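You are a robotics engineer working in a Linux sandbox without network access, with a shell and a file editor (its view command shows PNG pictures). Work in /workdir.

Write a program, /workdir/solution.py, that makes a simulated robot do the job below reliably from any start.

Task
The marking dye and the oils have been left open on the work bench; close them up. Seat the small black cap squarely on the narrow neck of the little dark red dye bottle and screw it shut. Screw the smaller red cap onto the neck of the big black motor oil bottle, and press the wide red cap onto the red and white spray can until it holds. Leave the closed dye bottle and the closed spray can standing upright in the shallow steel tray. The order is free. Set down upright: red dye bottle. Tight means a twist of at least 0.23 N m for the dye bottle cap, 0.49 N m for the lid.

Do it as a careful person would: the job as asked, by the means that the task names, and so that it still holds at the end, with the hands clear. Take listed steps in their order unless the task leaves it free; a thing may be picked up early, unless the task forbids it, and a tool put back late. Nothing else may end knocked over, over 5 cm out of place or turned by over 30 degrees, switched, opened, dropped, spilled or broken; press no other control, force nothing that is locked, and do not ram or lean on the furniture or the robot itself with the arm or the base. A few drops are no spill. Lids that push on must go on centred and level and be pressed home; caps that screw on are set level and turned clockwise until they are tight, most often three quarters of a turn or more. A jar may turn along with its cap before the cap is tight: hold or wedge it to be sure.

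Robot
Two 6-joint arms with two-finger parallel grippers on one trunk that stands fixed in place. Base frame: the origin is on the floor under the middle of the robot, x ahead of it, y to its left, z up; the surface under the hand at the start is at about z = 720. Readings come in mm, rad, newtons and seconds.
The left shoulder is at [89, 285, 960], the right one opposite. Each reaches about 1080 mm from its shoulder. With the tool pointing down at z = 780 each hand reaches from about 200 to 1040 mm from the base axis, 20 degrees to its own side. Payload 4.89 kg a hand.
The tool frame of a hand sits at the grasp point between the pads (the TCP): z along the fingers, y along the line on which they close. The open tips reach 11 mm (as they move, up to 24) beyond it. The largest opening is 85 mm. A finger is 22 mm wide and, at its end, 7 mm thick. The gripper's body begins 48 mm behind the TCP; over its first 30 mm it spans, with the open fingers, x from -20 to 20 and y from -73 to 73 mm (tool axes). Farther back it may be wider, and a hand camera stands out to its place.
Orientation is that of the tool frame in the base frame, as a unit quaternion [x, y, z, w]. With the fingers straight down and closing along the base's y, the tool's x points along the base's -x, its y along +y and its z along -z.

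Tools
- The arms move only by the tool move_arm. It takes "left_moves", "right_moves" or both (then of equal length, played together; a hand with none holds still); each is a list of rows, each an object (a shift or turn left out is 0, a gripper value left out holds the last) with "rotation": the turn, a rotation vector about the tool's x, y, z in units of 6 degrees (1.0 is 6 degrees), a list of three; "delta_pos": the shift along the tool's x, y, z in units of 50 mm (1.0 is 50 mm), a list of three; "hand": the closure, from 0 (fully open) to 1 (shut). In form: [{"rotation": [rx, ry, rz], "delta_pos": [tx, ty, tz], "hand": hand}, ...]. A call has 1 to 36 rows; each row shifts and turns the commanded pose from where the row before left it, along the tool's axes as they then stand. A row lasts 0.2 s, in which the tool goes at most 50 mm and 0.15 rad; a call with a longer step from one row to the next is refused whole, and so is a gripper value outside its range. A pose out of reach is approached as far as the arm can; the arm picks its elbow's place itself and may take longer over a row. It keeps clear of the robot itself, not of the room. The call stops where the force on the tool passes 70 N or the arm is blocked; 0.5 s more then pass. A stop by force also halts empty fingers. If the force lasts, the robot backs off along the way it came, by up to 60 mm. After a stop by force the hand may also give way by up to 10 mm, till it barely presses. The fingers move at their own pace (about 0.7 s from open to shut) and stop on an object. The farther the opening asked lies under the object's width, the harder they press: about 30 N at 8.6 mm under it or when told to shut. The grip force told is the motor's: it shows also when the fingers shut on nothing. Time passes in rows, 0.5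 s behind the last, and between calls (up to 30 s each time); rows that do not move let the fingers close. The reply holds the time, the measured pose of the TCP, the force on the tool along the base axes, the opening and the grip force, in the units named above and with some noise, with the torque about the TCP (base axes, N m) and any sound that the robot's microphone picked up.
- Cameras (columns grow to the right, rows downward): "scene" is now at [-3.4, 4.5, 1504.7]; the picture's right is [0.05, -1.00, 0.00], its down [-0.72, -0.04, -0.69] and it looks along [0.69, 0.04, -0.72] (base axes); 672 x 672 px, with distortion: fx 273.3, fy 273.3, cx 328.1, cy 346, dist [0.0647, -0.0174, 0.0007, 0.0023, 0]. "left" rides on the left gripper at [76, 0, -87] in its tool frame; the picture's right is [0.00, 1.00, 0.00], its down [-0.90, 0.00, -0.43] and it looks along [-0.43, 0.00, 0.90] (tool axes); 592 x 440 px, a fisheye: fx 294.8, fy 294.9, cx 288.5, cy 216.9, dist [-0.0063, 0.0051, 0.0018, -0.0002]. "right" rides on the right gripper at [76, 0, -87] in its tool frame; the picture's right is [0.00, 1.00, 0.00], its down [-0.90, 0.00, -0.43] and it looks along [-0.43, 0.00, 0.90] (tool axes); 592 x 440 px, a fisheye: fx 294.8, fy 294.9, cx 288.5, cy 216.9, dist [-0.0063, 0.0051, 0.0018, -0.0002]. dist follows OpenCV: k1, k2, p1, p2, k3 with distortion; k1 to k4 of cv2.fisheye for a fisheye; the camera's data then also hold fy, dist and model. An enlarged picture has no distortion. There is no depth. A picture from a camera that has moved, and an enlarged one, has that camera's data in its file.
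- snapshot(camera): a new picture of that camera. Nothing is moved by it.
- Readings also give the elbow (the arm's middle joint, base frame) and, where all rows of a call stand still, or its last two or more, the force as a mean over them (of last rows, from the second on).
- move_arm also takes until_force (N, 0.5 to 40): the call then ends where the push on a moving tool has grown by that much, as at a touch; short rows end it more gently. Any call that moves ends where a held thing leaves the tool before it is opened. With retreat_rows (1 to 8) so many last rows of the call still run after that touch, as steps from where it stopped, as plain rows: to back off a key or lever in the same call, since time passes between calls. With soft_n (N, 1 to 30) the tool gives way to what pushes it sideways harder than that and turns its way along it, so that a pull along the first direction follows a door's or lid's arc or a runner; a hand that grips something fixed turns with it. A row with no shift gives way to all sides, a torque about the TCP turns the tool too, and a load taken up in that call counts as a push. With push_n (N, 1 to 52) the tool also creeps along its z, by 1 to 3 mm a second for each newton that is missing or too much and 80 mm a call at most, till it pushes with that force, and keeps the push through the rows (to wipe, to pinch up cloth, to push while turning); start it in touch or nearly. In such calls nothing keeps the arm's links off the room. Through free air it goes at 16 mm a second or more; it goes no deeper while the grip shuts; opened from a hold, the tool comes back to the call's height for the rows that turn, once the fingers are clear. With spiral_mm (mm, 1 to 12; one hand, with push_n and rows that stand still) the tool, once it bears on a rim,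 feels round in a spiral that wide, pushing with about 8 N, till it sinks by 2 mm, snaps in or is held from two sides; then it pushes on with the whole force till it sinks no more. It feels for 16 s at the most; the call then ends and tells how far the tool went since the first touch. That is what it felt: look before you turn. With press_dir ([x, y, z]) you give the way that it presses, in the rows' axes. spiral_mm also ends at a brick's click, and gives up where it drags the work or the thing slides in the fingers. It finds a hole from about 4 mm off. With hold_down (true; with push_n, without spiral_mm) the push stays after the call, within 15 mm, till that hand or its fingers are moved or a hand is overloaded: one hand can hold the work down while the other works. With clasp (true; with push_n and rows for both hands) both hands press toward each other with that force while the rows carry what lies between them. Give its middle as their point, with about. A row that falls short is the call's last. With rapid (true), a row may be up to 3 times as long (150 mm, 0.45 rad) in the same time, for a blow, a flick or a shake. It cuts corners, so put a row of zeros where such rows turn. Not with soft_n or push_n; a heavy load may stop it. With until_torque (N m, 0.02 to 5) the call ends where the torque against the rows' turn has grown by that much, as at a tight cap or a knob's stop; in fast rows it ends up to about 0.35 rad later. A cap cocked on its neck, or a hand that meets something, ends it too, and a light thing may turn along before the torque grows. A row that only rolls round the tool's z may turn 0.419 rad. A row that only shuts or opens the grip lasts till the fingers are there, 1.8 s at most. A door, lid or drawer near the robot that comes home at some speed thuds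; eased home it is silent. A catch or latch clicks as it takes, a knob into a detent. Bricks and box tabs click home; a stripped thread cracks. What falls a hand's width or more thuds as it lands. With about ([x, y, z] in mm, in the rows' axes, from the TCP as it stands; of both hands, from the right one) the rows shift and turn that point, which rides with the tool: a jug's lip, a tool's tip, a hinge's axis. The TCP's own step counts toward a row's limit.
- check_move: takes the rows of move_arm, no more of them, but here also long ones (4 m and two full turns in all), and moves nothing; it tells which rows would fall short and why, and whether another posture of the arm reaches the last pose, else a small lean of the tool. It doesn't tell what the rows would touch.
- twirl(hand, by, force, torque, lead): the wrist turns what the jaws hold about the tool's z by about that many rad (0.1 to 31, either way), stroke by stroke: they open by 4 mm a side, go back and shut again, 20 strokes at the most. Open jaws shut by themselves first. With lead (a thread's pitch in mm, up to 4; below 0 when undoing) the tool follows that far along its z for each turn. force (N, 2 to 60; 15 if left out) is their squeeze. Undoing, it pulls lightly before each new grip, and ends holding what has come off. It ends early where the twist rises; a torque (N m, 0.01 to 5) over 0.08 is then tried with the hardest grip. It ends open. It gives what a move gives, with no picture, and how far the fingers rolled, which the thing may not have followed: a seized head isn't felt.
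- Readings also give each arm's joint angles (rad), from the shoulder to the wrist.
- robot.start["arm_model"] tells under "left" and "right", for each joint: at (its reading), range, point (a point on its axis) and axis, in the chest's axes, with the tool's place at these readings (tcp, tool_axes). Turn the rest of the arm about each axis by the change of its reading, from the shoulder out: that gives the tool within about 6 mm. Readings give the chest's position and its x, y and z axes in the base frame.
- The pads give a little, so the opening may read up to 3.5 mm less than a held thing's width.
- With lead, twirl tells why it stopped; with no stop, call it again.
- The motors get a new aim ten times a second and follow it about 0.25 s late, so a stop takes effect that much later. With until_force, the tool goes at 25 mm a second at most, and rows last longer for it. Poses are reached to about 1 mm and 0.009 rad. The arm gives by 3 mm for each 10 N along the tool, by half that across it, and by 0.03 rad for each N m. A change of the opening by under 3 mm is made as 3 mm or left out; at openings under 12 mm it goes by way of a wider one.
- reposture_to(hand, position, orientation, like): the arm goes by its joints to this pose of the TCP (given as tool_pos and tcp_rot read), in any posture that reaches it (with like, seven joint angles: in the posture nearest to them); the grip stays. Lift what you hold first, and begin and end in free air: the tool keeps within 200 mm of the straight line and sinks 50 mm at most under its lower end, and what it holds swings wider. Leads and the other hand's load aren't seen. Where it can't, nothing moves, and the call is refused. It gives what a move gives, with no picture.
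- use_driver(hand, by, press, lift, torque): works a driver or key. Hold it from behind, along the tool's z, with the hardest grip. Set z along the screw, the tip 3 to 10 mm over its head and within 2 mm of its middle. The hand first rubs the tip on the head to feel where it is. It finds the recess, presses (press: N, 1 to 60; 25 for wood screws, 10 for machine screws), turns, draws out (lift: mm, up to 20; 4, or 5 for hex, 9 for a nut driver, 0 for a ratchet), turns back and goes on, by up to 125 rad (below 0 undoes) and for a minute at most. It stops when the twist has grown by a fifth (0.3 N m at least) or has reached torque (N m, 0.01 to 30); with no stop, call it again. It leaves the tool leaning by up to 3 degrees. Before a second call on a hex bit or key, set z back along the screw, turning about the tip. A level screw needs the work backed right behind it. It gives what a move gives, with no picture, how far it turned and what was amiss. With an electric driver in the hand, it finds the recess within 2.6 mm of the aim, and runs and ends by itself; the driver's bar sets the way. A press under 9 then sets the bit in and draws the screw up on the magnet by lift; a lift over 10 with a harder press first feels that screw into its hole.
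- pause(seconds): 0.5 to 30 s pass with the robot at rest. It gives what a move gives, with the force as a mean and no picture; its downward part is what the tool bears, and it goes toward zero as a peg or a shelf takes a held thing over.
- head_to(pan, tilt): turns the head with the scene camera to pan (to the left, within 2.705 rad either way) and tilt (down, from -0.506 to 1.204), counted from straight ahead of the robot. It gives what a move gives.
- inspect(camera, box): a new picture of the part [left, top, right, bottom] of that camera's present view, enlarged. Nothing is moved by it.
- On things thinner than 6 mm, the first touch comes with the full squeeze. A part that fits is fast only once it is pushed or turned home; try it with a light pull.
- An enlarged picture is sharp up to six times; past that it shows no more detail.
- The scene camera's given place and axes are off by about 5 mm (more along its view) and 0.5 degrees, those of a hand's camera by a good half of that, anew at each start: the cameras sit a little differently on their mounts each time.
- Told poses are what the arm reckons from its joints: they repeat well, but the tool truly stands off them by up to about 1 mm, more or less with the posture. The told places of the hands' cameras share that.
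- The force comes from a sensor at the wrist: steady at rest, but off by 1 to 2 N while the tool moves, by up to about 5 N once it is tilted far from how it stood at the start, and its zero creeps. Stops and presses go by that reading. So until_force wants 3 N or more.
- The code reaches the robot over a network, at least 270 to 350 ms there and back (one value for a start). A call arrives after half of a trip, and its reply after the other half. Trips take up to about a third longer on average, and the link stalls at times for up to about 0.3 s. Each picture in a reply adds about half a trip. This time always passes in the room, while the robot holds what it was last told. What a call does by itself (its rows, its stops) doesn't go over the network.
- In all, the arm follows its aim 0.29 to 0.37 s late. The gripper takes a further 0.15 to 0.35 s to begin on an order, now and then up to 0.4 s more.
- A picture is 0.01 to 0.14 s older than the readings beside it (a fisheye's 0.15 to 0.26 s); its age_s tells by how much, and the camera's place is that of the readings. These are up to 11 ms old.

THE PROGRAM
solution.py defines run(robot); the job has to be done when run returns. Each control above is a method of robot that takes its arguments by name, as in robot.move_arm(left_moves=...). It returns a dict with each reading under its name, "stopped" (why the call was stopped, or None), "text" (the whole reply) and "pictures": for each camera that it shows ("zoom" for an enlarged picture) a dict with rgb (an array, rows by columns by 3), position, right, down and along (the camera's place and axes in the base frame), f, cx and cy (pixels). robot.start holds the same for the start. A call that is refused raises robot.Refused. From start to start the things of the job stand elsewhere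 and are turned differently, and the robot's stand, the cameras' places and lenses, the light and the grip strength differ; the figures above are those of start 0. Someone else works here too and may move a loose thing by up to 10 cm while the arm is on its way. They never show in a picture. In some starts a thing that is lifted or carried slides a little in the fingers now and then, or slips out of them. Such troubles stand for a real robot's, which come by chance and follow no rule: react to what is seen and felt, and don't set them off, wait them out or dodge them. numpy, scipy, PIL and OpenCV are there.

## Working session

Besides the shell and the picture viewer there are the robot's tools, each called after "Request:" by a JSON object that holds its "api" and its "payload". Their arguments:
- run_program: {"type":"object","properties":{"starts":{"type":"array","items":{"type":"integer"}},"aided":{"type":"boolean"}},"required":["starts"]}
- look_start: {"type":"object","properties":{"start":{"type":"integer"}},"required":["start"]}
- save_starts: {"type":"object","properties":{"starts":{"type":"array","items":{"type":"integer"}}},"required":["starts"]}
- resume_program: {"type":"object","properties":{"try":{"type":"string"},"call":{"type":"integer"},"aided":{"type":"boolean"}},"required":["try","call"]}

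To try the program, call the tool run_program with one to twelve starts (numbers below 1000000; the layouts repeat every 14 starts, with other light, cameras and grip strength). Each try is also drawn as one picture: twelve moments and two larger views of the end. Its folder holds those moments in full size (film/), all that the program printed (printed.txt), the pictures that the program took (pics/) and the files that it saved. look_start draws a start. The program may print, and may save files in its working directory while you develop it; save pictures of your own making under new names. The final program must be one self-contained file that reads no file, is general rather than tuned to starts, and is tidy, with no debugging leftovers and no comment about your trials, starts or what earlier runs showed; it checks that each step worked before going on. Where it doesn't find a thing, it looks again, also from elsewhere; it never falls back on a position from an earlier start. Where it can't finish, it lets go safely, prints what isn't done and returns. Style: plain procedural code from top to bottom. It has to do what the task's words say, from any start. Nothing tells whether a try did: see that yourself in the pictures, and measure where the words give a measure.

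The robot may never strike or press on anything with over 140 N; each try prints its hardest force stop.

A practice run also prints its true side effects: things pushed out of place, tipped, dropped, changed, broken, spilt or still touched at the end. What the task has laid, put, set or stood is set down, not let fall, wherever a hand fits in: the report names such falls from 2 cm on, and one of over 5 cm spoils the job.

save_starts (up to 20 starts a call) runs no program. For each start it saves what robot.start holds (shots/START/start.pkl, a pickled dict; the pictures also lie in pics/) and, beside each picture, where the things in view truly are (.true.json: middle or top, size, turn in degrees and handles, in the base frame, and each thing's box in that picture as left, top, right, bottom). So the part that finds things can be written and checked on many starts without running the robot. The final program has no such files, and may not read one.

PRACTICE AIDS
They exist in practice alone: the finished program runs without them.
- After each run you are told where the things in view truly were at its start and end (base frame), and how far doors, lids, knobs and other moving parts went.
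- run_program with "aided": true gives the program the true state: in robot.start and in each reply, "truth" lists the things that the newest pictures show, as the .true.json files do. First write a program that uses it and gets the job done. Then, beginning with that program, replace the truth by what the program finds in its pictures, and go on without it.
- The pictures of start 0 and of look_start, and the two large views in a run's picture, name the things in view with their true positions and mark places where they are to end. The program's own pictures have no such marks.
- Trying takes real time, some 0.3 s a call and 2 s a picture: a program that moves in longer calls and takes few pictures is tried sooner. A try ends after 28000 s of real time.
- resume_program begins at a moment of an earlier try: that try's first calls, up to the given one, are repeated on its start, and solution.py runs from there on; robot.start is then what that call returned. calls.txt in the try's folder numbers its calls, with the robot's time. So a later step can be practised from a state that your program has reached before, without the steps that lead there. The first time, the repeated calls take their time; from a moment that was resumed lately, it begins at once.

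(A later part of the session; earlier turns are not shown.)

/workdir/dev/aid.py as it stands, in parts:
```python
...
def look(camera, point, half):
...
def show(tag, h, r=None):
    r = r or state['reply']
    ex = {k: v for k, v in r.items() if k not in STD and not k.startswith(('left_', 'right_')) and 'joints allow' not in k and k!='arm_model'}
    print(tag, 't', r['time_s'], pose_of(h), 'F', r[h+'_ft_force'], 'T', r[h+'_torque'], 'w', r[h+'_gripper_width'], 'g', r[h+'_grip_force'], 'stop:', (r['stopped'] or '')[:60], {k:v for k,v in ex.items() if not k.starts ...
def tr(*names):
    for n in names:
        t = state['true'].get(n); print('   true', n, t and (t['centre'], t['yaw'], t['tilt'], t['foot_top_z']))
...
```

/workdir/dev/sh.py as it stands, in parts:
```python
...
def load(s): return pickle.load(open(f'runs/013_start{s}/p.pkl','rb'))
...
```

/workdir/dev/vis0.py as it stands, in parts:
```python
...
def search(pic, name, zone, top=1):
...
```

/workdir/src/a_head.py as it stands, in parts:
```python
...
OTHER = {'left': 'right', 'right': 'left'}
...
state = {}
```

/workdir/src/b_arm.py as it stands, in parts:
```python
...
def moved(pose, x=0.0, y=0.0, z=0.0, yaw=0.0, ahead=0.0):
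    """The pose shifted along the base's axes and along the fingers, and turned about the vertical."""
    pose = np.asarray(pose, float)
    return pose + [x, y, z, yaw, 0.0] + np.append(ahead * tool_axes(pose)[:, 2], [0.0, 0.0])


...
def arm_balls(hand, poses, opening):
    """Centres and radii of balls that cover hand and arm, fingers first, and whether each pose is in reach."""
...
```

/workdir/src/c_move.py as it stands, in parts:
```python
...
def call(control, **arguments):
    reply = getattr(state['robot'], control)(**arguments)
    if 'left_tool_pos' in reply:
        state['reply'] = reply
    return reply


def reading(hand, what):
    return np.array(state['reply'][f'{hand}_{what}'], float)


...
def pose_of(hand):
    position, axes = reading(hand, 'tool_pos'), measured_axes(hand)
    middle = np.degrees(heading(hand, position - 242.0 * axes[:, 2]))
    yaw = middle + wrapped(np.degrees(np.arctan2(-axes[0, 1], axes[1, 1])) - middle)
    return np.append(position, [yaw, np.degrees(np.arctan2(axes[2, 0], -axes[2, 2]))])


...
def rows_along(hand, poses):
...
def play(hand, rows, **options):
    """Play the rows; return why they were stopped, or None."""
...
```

```bash
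cd /workdir && sed 's/stopped in row/row/; s/(right hand): the force on the tool change//; s/stop:  {}//; s/  */ /g' runs/016_start5/printed.txt | cut -c1-170 | awk '!/^turned/ || (n++%3==0)' | head -70
```

```text
{'dye': array([352., 244., 35.]), 'tray': array([847., 251., -81.]), 'oil': array([428., 49., 75.]), 'can': array([ 422., -363., -84.]), 'dye cap': array([328., 150., -90
closed t 26.9 [307.9 -89.7 752.8 -10.1 0. ] F [-1.0, -0.5, 3.7] T [0.01, -0.05, -0.01] w 57.1 g 36.4 
picked t 29.0 [307.3 -90.3 820.1 -10.1 0. ] F [0.0, 0.4, -0.5] T [-0.05, 0.01, -0.01] w 57.1 g 36.1 
 held err [-0.45 0.33 -0.3 ] tilt 0
above t 36.5 [ 421.6 -362.8 950.3 -9.64 -0.11] F [-0.3, 0.0, -0.2] T [-0.01, -0.03, 0.01] w 57.1 g 36.2 
 held err [ 0.19 -0.17 -0.5 ] tilt 0
touch t 43.8 [ 422.1 -362.9 882.4 -10.1 0. ] F [-0.1, 0.2, 0.5] T [-0.01, -0.04, 0.0] w 64.7 g 41.7 stop: row 16 {}
pressed t 46.7 [ 422.2 -363.2 881. -10.1 -0.23] F [-6.1, 1.3, 27.8] T [0.09, 0.14, 0.02] w 64.7 g 41.9 stop: {'heard': 'snap'}
eased t 48.4 [ 422.2 -363. 881.1 -9.98 -0.24] F [-1.0, 0.1, 5.9] T [-0.03, -0.05, 0.02] w 64.7 g 41.8 
closed t 70.2 [298. 50. 746.1 -89.84 0.08] F [-0.7, -0.2, -0.1] T [0.04, -0.07, 0.01] w 39.2 g 41.1 
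picked t 72.3 [297.5 50.3 815.8 -89.84 -0.24] F [-0.2, -0.2, -0.3] T [0.02, -0.01, -0.02] w 39.2 g 41.1 
 held err [-0.54 -0.15 -0.7 ] tilt 0
above t 86.2 [ 427.3 48.1 1004.2 165.07 -0.08] F [-0.3, -0.2, 0.4] T [0.02, -0.03, 0.02] w 39.2 g 41.3 
 held err [-0.2 -0.01 -0.1 ] tilt 0
touch t 91.5 [427.7 49.2 953.9 165.07 -0.08] F [-1.0, -1.0, 0.7] T [0.01, -0.1, 0.02] w 39.2 g 41.0 stop: row 10 {}
closed t 106.0 [438. 85.1 810.1 74.76 64.42] F [-2.1, -3.5, 1.6] T [0.27, -0.09, -0.13] w 56.3 g 41.8 
holding t 106.0 [438. 85.1 810.1 74.76 64.42] F [-2.1, -3.5, 1.6] T [0.27, -0.09, -0.13] w 56.3 g 41.8 
turned 246 twist -0.230 left 285 t 123.7 [428.6 48.8 951.1 -80.83 0.01] F [1.3, 1.0, -1.6] T [-0.07, -0.03, -0.22] w 39.2 g 40.6 
turned 250 twist -0.380 left 40 t 131.6 [428.4 48.8 951.1 -84.32 0. ] F [1.5, 0.3, 0.1] T [0.02, -0.05, -0.37] w 39.2 g 41.6 
turned 255 twist -0.590 left 35 t 139.7 [428.1 48.9 951.1 -89.68 -0.16] F [1.7, 0.4, -0.1] T [-0.04, -0.06, -0.58] w 39.2 g 41.4 
turned 262 twist -0.720 left 30 t 148.0 [427.9 49.1 950.8 -96. -0.08] F [1.0, 0.7, 0.5] T [-0.1, -0.02, -0.71] w 39.2 g 41.6 
turned 265 twist -0.040 left 25 t 155.9 [427.5 49. 950.7 -99.24 -0.16] F [0.8, 0.0, -1.0] T [-0.02, -0.06, -0.03] w 39.2 g 41.1 
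turned 267 twist -0.100 left 20 t 163.7 [ 427.3 49.1 950.7 -101.28 -0.07] F [0.8, -0.4, 0.1] T [0.03, -0.02, -0.09] w 39.2 g 41.1 
turned 269 twist -0.220 left 20 t 171.5 [ 427.2 49.1 950.6 -103.81 -0.07] F [1.6, 0.0, -0.5] T [0.01, -0.03, -0.21] w 39.2 g 41.1 
turned 271 twist -0.160 left 15 t 179.2 [ 427.4 49.1 950.5 -105.69 -0.07] F [1.2, -0.3, 0.0] T [-0.01, 0.07, -0.15] w 39.2 g 41.2 
turned 272 twist -0.120 left 15 t 186.9 [ 427.3 49. 950.5 -106.67 -0.07] F [1.1, -0.3, -0.3] T [-0.01, -0.07, -0.11] w 39.2 g 41.1 
turned 273 twist 0.020 left 15 t 194.6 [ 427.6 49.1 950.5 -107.41 -0.09] F [-0.6, -0.3, -0.5] T [-0.02, -0.04, 0.03] w 39.2 g 41.7 
turned 273 twist 0.010 left 15 t 202.3 [ 427.1 49.1 950.5 -108.14 -0.09] F [0.9, 0.0, -0.1] T [-0.04, 0.06, 0.02] w 39.2 g 41.1 
turned 273 twist 0.080 left 15 t 209.9 [ 426.9 49. 950.5 -108.55 -0.16] F [-0.4, -0.2, -0.1] T [-0.03, -0.01, 0.09] w 39.2 g 41.4 
turned 274 twist -0.030 left 15 t 217.5 [ 426.2 49.1 950.4 -109.28 -0.16] F [0.3, -0.2, -0.1] T [-0.03, -0.07, -0.02] w 39.2 g 41.2 
turned 275 twist -0.020 left 15 t 225.1 [ 426.1 49. 950.4 -109.63 0. ] F [0.1, 0.0, 0.4] T [-0.07, -0.01, -0.01] w 39.2 g 40.5 
closed t 252.6 [328.7 148.9 745.4 -60.12 7.04] F [-1.3, -0.4, 0.7] T [0.06, -0.16, -0.01] w 27.2 g 42.6 
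picked t 254.7 [329.2 147.8 816.4 -60.12 7.04] F [-1.4, 0.9, 0.0] T [-0.12, -0.16, -0.01] w 27.2 g 42.3 
 held err [-0.56 0.06 -0. ] tilt 0
above t 266.3 [351.8 243.4 918.8 180.01 7.34] F [0.1, 0.6, 0.6] T [-0.09, 0.02, 0.0] w 27.2 g 41.8 
 held err [-0.24 -0.45 -0.41] tilt 0
touch t 270.7 [350.6 244.4 877.2 179.89 6.88] F [-0.6, 0.2, 1.1] T [-0.03, 0.0, 0.01] w 27.2 g 42.3 stop: row 7 d {}
closed t 284.9 [356.4 246.6 809.4 30. 69.96] F [-1.1, -5.0, 0.6] T [0.32, -0.18, -0.5] w 55.2 g 41.4 
holding t 284.9 [356.4 246.6 809.4 30. 69.96] F [-1.1, -5.0, 0.6] T [0.32, -0.18, -0.5] w 55.2 g 41.4 
closed t 291.4 [350.8 243.3 877.2 220.1 7.33] F [0.1, 0.4, -0.1] T [-0.06, 0.0, 0.0] w 27.2 g 42.1 
closed t 303.7 [351. 243.2 874.2 219.97 7.15] F [-0.2, 0.4, 0.6] T [0.03, 0.07, 0.02] w 27.7 g 41.9 
closed t 314.8 [351. 243.4 871.5 219.96 6.71] F [-0.4, 0.9, 0.2] T [-0.14, -0.07, -0.01] w 27.2 g 42.1 
turned 140 twist 0.008 left 50 t 320.8 [350.4 244.5 871. 169.88 6.91] F [0.4, 2.1, 4.3] T [-0.04, 0.1, 0.01] w 27.2 g 42.1 
closed t 327.9 [350.9 243.4 868.5 220.16 6.63] F [-0.7, 0.0, 0.1] T [-0.07, -0.09, 0.0] w 27.2 g 41.5 
closed t 341.6 [350.7 243.3 867.3 219.94 7.25] F [-1.5, -0.1, 2.9] T [-0.11, -0.03, -0.05] w 27.2 g 41.5 
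turned 207 twist -0.069 left 60 t 346.7 [350.7 243.4 867.5 218.13 6.96] F [-0.9, -0.6, 0.1] T [-0.01, -0.05, -0.07] w 27.2 g 41.8 
turned 210 twist -0.049 left 60 t 354.6 [350.6 243.5 867.5 214.88 7. ] F [-0.1, -0.4, 0.5] T [-0.09, -0.02, -0.05] w 27.2 g 42.4 
turned 216 twist -0.029 left 50 t 362.5 [350.5 243.6 867.6 208.67 6.9 ] F [-0.2, 0.0, 0.5] T [-0.09, -0.04, -0.03] w 27.2 g 41.6 
turned 221 twist -0.060 left 50 t 370.3 [350.5 243.7 867.6 204.66 6.84] F [-1.3, 0.1, 0.2] T [-0.09, -0.13, -0.06] w 27.2 g 41.4 
turned 224 twist -0.030 left 45 t 378.1 [350.7 243.7 867.7 201.83 6.66] F [-0.7, 0.2, -0.1] T [0.02, -0.02, -0.03] w 27.2 g 41.7 
turned 228 twist -0.070 left 40 t 385.9 [350.6 243.8 867.7 198.45 6.73] F [-0.3, 0.2, -0.3] T [-0.05, -0.01, -0.07] w 27.2 g 41.7 
turned 232 twist -0.060 left 40 t 393.6 [350.6 244.1 867.7 194.84 6.8 ] F [-0.5, 0.1, 0.1] T [-0.07, -0.01, -0.06] w 27.2 g 41.8 
turned 239 twist -0.050 left 35 t 401.6 [350.5 244.3 867.6 187.58 6.77] F [0.0, 0.4, 0.0] T [-0.13, 0.06, -0.05] w 27.2 g 42.0 
turned 247 twist -0.169 left 25 t 409.6 [350.4 244.5 867.6 179.78 6.77] F [0.0, -0.4, 0.2] T [-0.08, -0.03, -0.17] w 27.2 g 41.8 
turned 251 twist -0.239 left 20 t 417.6 [350.3 244.9 867.6 175.53 6.77] F [0.0, 0.0, -0.1] T [-0.01, 0.01, -0.24] w 27.2 g 42.0 
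Traceback (most recent call last):
 File "solution.py", line 613, in run
 screw_tight(hand, grip, vessel)
 ~~~~~~~~~~~^^^^^^^^^^^^^^^^^^^^
 File "solution.py", line 565, in screw_tight
 let_go(hand, WIDTH[cap] + 20, moved(pose_of(hand), z=50))
 ~~~~~~^^^^^^^^^^^^^^^^^^^^^^^^^^^^^^^^^^^^^^^^^^^^^^^^^^^
 File "solution.py", line 517, in let_go
 glide(hand, then, step=20.0)
 ~~~~~^^^^^^^^^^^^^^^^^^^^^^^
 File "solution.py", line 230, in glide
```

View /workdir/runs/016_start5/film.png

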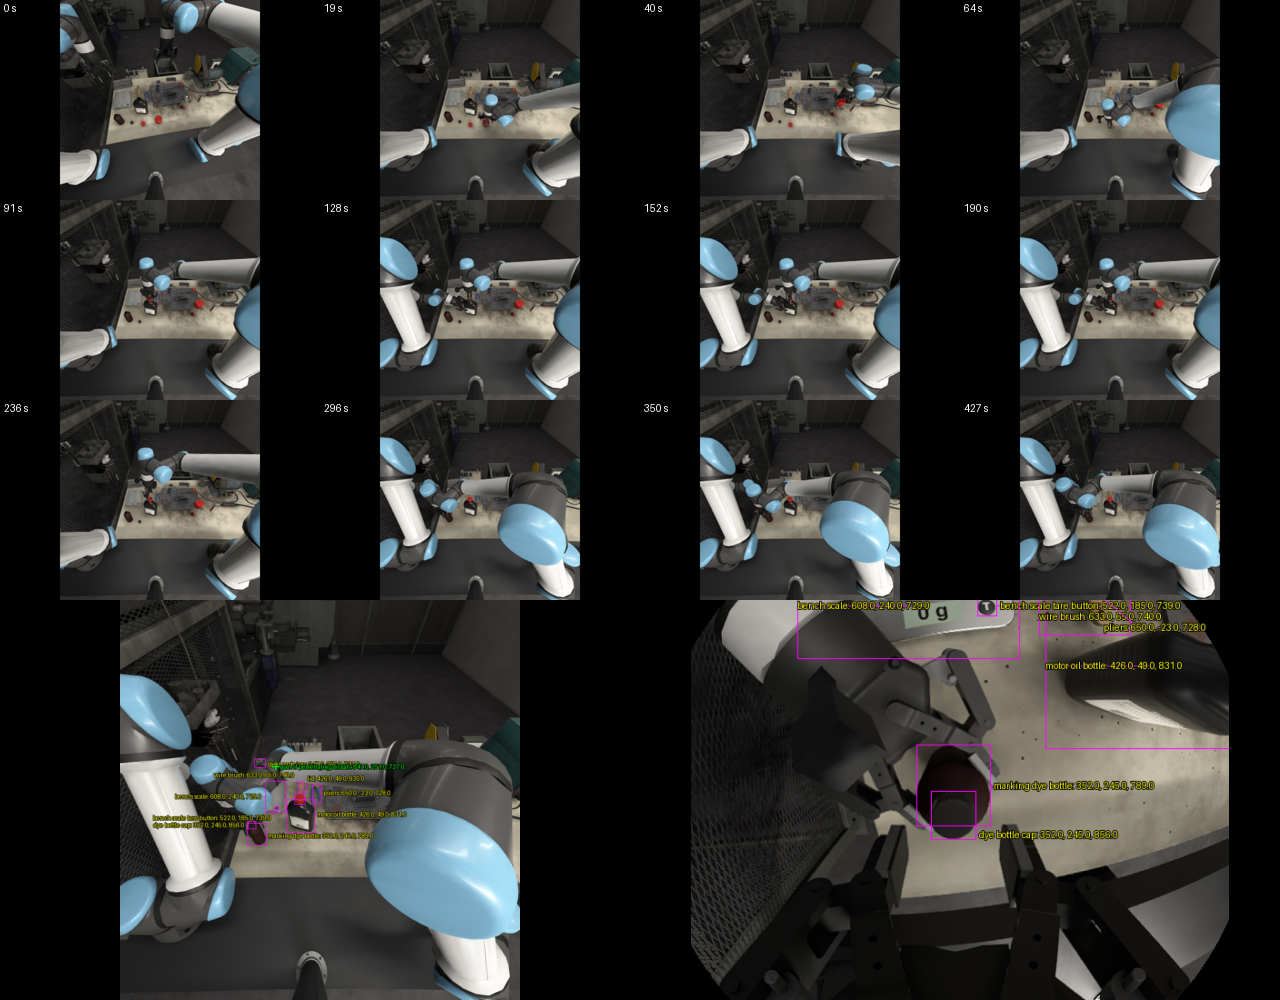

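```bash
cd /workdir && grep -n -E " (10[5-7]|28[3-6])\.[0-9] s" runs/016_start5/calls.txt; tail -3 runs/016_start5/calls.txt; cat > dev/e9.py <<'E'
def run(robot):
    state.update(robot=robot, reply=robot.start, places={})
    h='right'; p=pose_of(h); p0=p.copy()
    show('start',h)
    foot = reading(h,'tool_pos').copy()
    def to(a, n):
        q=pose_of(h); goal=moved(p0,yaw=-a,z=-a/360*3.0-0.5)
        play(h, rows_along(h, np.linspace(q,goal,n+1)[1:]))
        r=state['reply']; heard=r.get('heard'); t1=r[h+'_torque'][2]
        call('pause',seconds=0.6); r=state['reply']
        print(a, 'yaw %.1f'%(p0[3]-pose_of(h)[3]), 'z %.1f'%pose_of(h)[2], 'Tz', t1, r[h+'_torque'][2], 'F', r[h+'_ft_force'], 'L', r['left_torque'][2], heard or r.get('heard') or '')
    to(100,16); to(200,16); to(220,5)
    for a in range(226,330,5):
        to(a,2)
    look(h,foot,0.4); tr('oil cap','oil')
E
cat src/a_head.py src/b_arm.py src/c_move.py dev/aid.py dev/e9.py > solution.py
```

```text
50:50 106.0 s pause
157:157 283.6 s move_arm
158:158 284.9 s pause
159:159 286.4 s move_arm
248 422.9 s pause
249 424.4 s move_arm
250 426.4 s move_arm
```

Request:
{"api": "resume_program", "payload": {"try": "runs/016_start5", "call": 50, "aided": true}}

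```text
start 5: the program crashed; ended at 166 s after 39 calls; force stops 0; side effects: oil bottle is still touched; oil bottle/cap is still touched; picture: runs/017_start5/film.png
truly, at the start (base frame, mm): marking dye bottle middle [352.0, 244.0, 789.0], turned 35.0 degrees; steel parts tray middle [847.0, 251.0, 731.0], turned -81.0 degrees; motor oil bottle middle [428.0, 49.0, 831.0], turned 75.0 degrees; penetrating oil can middle [422.0, -363.0, 801.0], turned -84.0 degrees; bench scale tare button middle [522.0, 185.0, 739.0], slid to -0.0 (shut 0.0, open 2.0); bench scale middle [608.0, 240.0, 729.0], turned -90.0 degrees; steel tee bracket middle [565.0, -280.0, 757.0], turned -86.0 degrees; steel pipe foot middle [690.0, -150.0, 759.0], turned -90.0 degrees; dye bottle cap middle [328.0, 150.0, 727.0], turned -90.0 degrees; wire brush middle [633.0, 65.0, 740.0], turned 0.0 degrees; pliers middle [650.0, -23.0, 728.0], turned 5.0 degrees
truly, at the end (base frame, mm): marking dye bottle middle [352.0, 244.0, 789.0], turned 35.0 degrees; steel parts tray middle [847.0, 251.0, 731.0], turned -81.0 degrees; motor oil bottle middle [428.0, 48.0, 832.0], turned 72.0 degrees; penetrating oil can middle [422.0, -363.0, 801.0], turned -83.0 degrees; lid middle [429.0, 48.0, 936.0], turned -109.0 degrees; bench scale tare button middle [522.0, 185.0, 739.0], slid to -0.0 (shut 0.0, open 2.0); dye bottle cap middle [328.0, 150.0, 727.0], turned -90.0 degrees; wire brush middle [633.0, 65.0, 740.0], turned 0.0 degrees; bench scale middle [608.0, 240.0, 729.0], turned -90.0 degrees; pliers middle [650.0, -23.0, 728.0], turned 5.0 degrees; steel pipe foot middle [690.0, -150.0, 759.0], turned -90.0 degrees; steel tee bracket middle [565.0, -280.0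, 757.0], turned -86.0 degrees; lid middle [422.0, -363.0, 873.0], turned -89.0 degrees
truly, parts that move: bench scale tare button slides from 0 (shut) to 2 (open) mm: -0 at the start, -0 to -0 on the way, -0 at the end; torch trigger slides from 0 (shut) to 5 (open) mm: -0 at the start, -0 to -0 on the way, -0 at the end; drive wheel turns from 0 (shut) to 360 (open) degrees: 0 at the start, 0 to 0 on the way, 0 at the end; bench grinder start button slides from 0 (shut) to 5 (open) mm: -0 at the start, -0 to -0 on the way, -0 at the end
start t 106.0 [428.1   48.8  953.8  164.94   0.03] F [1.3, -1.1, -0.3] T [-0.05, -0.08, -0.01] w 39.2 g 41.3 stop:  {}
100 yaw 99.9 z 952.8 Tz 0.02 0.02 F [-0.1, -2.3, -0.3] L -0.09 
200 yaw 200.2 z 951.6 Tz 0.05 0.0 F [-0.4, -2.1, 3.2] L 0.04 
220 yaw 220.0 z 951.4 Tz 0.03 -0.02 F [0.9, -2.1, 2.6] L 0.04 
226 yaw 225.9 z 951.1 Tz 0.02 0.01 F [3.0, -3.1, 2.8] L -0.23 
231 yaw 231.0 z 951.1 Tz 0.03 0.02 F [1.3, -0.6, -0.7] L -0.05 
236 yaw 236.1 z 951.1 Tz 0.05 0.04 F [-0.4, -2.4, -0.5] L -0.08 
241 yaw 240.7 z 951.0 Tz 0.04 0.04 F [0.3, -3.5, -0.1] L -0.07 
246 yaw 245.9 z 950.9 Tz 0.17 0.17 F [0.5, -2.8, 0.1] L -0.2 
251 yaw 250.8 z 950.9 Tz 0.35 0.3 F [0.3, -2.7, -3.3] L -0.38 
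256 yaw 255.7 z 950.9 Tz 0.51 0.49 F [-2.1, -3.3, -2.0] L -0.41 
261 yaw 260.5 z 950.9 Tz 0.67 0.66 F [-1.8, -1.0, -3.3] L -0.67 
266 yaw 265.8 z 951.0 Tz 0.86 0.82 F [-2.7, 0.1, -6.2] L -0.77 
271 yaw 270.8 z 950.9 Tz 0.92 0.91 F [-3.1, 0.8, -3.7] L -0.88 
276 yaw 275.6 z 951.1 Tz 1.32 1.28 F [-4.0, 0.0, -3.2] L -1.17 
281 yaw 280.9 z 951.3 Tz 1.38 1.33 F [-5.0, -0.7, -2.2] L -1.2 
286 yaw 286.4 z 951.3 Tz 1.0 1.01 F [-3.4, 0.5, -2.8] L -0.93 
291 yaw 290.9 z 951.1 Tz 1.18 1.15 F [-2.6, -0.1, -0.8] L -1.02 
296 yaw 296.3 z 951.1 Tz 0.92 0.85 F [-1.2, 0.6, -0.4] L -0.82 
301 yaw 299.9 z 951.3 Tz 1.18 1.14 F [-3.6, 2.4, -0.1] L -0.96 
Traceback (most recent call last):
  File "solution.py", line 336, in run
    to(a,2)
    ~~^^^^^
  File "solution.py", line 330, in to
    play(h, rows_along(h, np.linspace(q,goal,n+1)[1:]))
    ~~~~^^^^^^^^^^^^^^^^^^^^^^^^^^^^^^^^^^^^^^^^^^^^^^^
  File "solution.py", line 222, in play
    raise RuntimeError(f'the {hand} hand could not get where it was sent')
RuntimeError: the right hand could not get where it was sent
```

```bash
cd /workdir && cat > dev/e10.py <<'E'
def between(hand, poses, opening):
    c, r, ok = arm_balls(hand, poses, opening)
    t, tr_, _ = arm_balls(OTHER[hand], pose_of(OTHER[hand])[None], reading(OTHER[hand], 'gripper_width'))
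    d = np.linalg.norm(c[:, :, None] - t[0][None, None], axis=3) - r[None, :, None] - tr_[None, None]
    k = d.reshape(len(poses), -1).argmin(axis=1)
    return d.min(axis=(1, 2)), np.array(np.unravel_index(k, d.shape[1:])).T - len(r), ok
def run(robot):
    state.update(robot=robot, reply=robot.start, places={})
    h='right'; p=pose_of(h); print(p, pose_of('left'))
    rng=np.random.default_rng(0); out=[]
    first=True
    for i in range(60):
        d = rng.normal(size=5)*[60,60,60,50,15]; d[2]=abs(d[2])
        if i==0: d=np.array([0,0,80,0,0.])
        P=np.linspace(p,p+d,31)[1:]
        g,k,ok=between(h,P,48)
        if not ok.all(): continue
        r=robot.check_move(right_moves=rows_along(h,P))
        if first: print(r['text'][:900]); first=False
        out.append((P,g,k,r['text']))
    pickle.dump(out,open('p.pkl','wb'))
E
cat src/a_head.py src/b_arm.py src/c_move.py dev/aid.py dev/e10.py > solution.py
```

```text
(no output)
```

Request:
{"api": "resume_program", "payload": {"try": "runs/016_start5", "call": 249}}

```text
start 5: the program ran to its end; ended at 437 s after 54 calls; force stops 0; side effects: red flask is still touched; picture: runs/018_start5/film.png
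truly, at the start (base frame, mm): marking dye bottle middle [352.0, 244.0, 789.0], turned 35.0 degrees; steel parts tray middle [847.0, 251.0, 731.0], turned -81.0 degrees; motor oil bottle middle [428.0, 49.0, 831.0], turned 75.0 degrees; penetrating oil can middle [422.0, -363.0, 801.0], turned -84.0 degrees; bench scale tare button middle [522.0, 185.0, 739.0], slid to -0.0 (shut 0.0, open 2.0); bench scale middle [608.0, 240.0, 729.0], turned -90.0 degrees; steel tee bracket middle [565.0, -280.0, 757.0], turned -86.0 degrees; steel pipe foot middle [690.0, -150.0, 759.0], turned -90.0 degrees; dye bottle cap middle [328.0, 150.0, 727.0], turned -90.0 degrees; wire brush middle [633.0, 65.0, 740.0], turned 0.0 degrees; pliers middle [650.0, -23.0, 728.0], turned 5.0 degrees
truly, at the end (base frame, mm): marking dye bottle middle [351.0, 244.0, 789.0], turned 38.0 degrees; steel parts tray middle [847.0, 251.0, 731.0], turned -81.0 degrees; motor oil bottle middle [426.0, 49.0, 831.0], turned 72.0 degrees; dye bottle cap middle [351.0, 244.0, 856.0], turned -38.0 degrees; bench scale tare button middle [522.0, 185.0, 739.0], slid to -0.0 (shut 0.0, open 2.0); lid middle [426.0, 49.0, 935.0], turned -108.0 degrees; bench scale middle [608.0, 240.0, 729.0], turned -90.0 degrees; wire brush middle [633.0, 65.0, 740.0], turned 0.0 degrees; pliers middle [650.0, -23.0, 728.0], turned 5.0 degrees
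truly, parts that move: bench scale tare button slides from 0 (shut) to 2 (open) mm: -0 at the start, -0 to -0 on the way, -0 at the end
[350.6  244.4  867.8  167.45   7.05] [357.   247.1  809.3   29.43  69.79]
every row is in reach
```

```bash
cd /workdir && python3 -c "
import pickle,re,numpy as np
np.set_printoptions(precision=0,suppress=True,linewidth=200)
o=pickle.load(open('runs/018_start5/p.pkl','rb'))
ok=[round(g.min()) for P,g,k,t in o if 'every row' in t]; print('ok',sorted(ok))
n=0
for P,g,k,t in o:
    if 'every row' in t: continue
    if n<2: print(t[:700])
    n+=1
    m=re.search(r'rows? (\d+)',t); i=int(m.group(1))-1
    print(i,round(g[i]),k[i],round(g.min()), re.findall(r'meet[^.;]*',t)[:1])
"
```

```text
ok [-91, -91, -68, -58, -56, -43, -34, -29, -27, -26, -24, -22, -21, -20, -19, -19, -17, -17, -15, -15, -14, -14, -12, -8, -8, -3, -2, 0, 2, 3, 4, 10, 11, 12, 12, 13, 13, 13, 13, 14, 15]
right hand would fall short: row 10, 11, 12, 13, 14, 15, 16, 17, 18, 19, 20, 21, 22, 23, 24, 25, 26, 27, 28, 29, 30 (row 10: the arm would meet the other arm; short by 3.0 mm and 0.0 rad; no clear posture reaches the last pose from here; it does with the tool turned by [0.227, -0.105, -0.052] rad about the base axes)
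9 6 [-32 -25] 6 ['meet the other arm']
right hand would fall short: row 8, 9, 10, 11, 12, 13, 14, 15, 16, 17, 18, 19, 20, 21, 22, 23, 24, 25, 26, 27, 28, 29, 30 (row 8: the arm would meet the other arm; short by 3.0 mm and 0.017 rad; no clear posture reaches the last pose from here; it does with the tool turned by [0.489, 0.052, 0.192] rad about the base axes)
7 -17 [-32 -26] -75 ['meet the other arm']
5 -16 [-32 -26] -92 ['meet the other arm']
15 -6 [-32 -25] -6 ['meet the other arm']
5 -22 [-32 -26] -43 ['meet the other arm']
6 -16 [-32 -26] -80 ['meet the other arm']
11 -15 [-32 -26] -56 ['meet the other arm']
10 -16 [-32 -26] -20 ['meet the other arm']
6 -23 [-32 -26] -75 ['meet the other arm']
23 -33 [ -9 -26] -41 ['meet the other arm']
17 -18 [-32 -26] -20 ['meet the other arm']
10 22 [-75 -39] 13 ['meet the other arm']
16 -20 [-85 -37] -39 ['meet the other arm']
```

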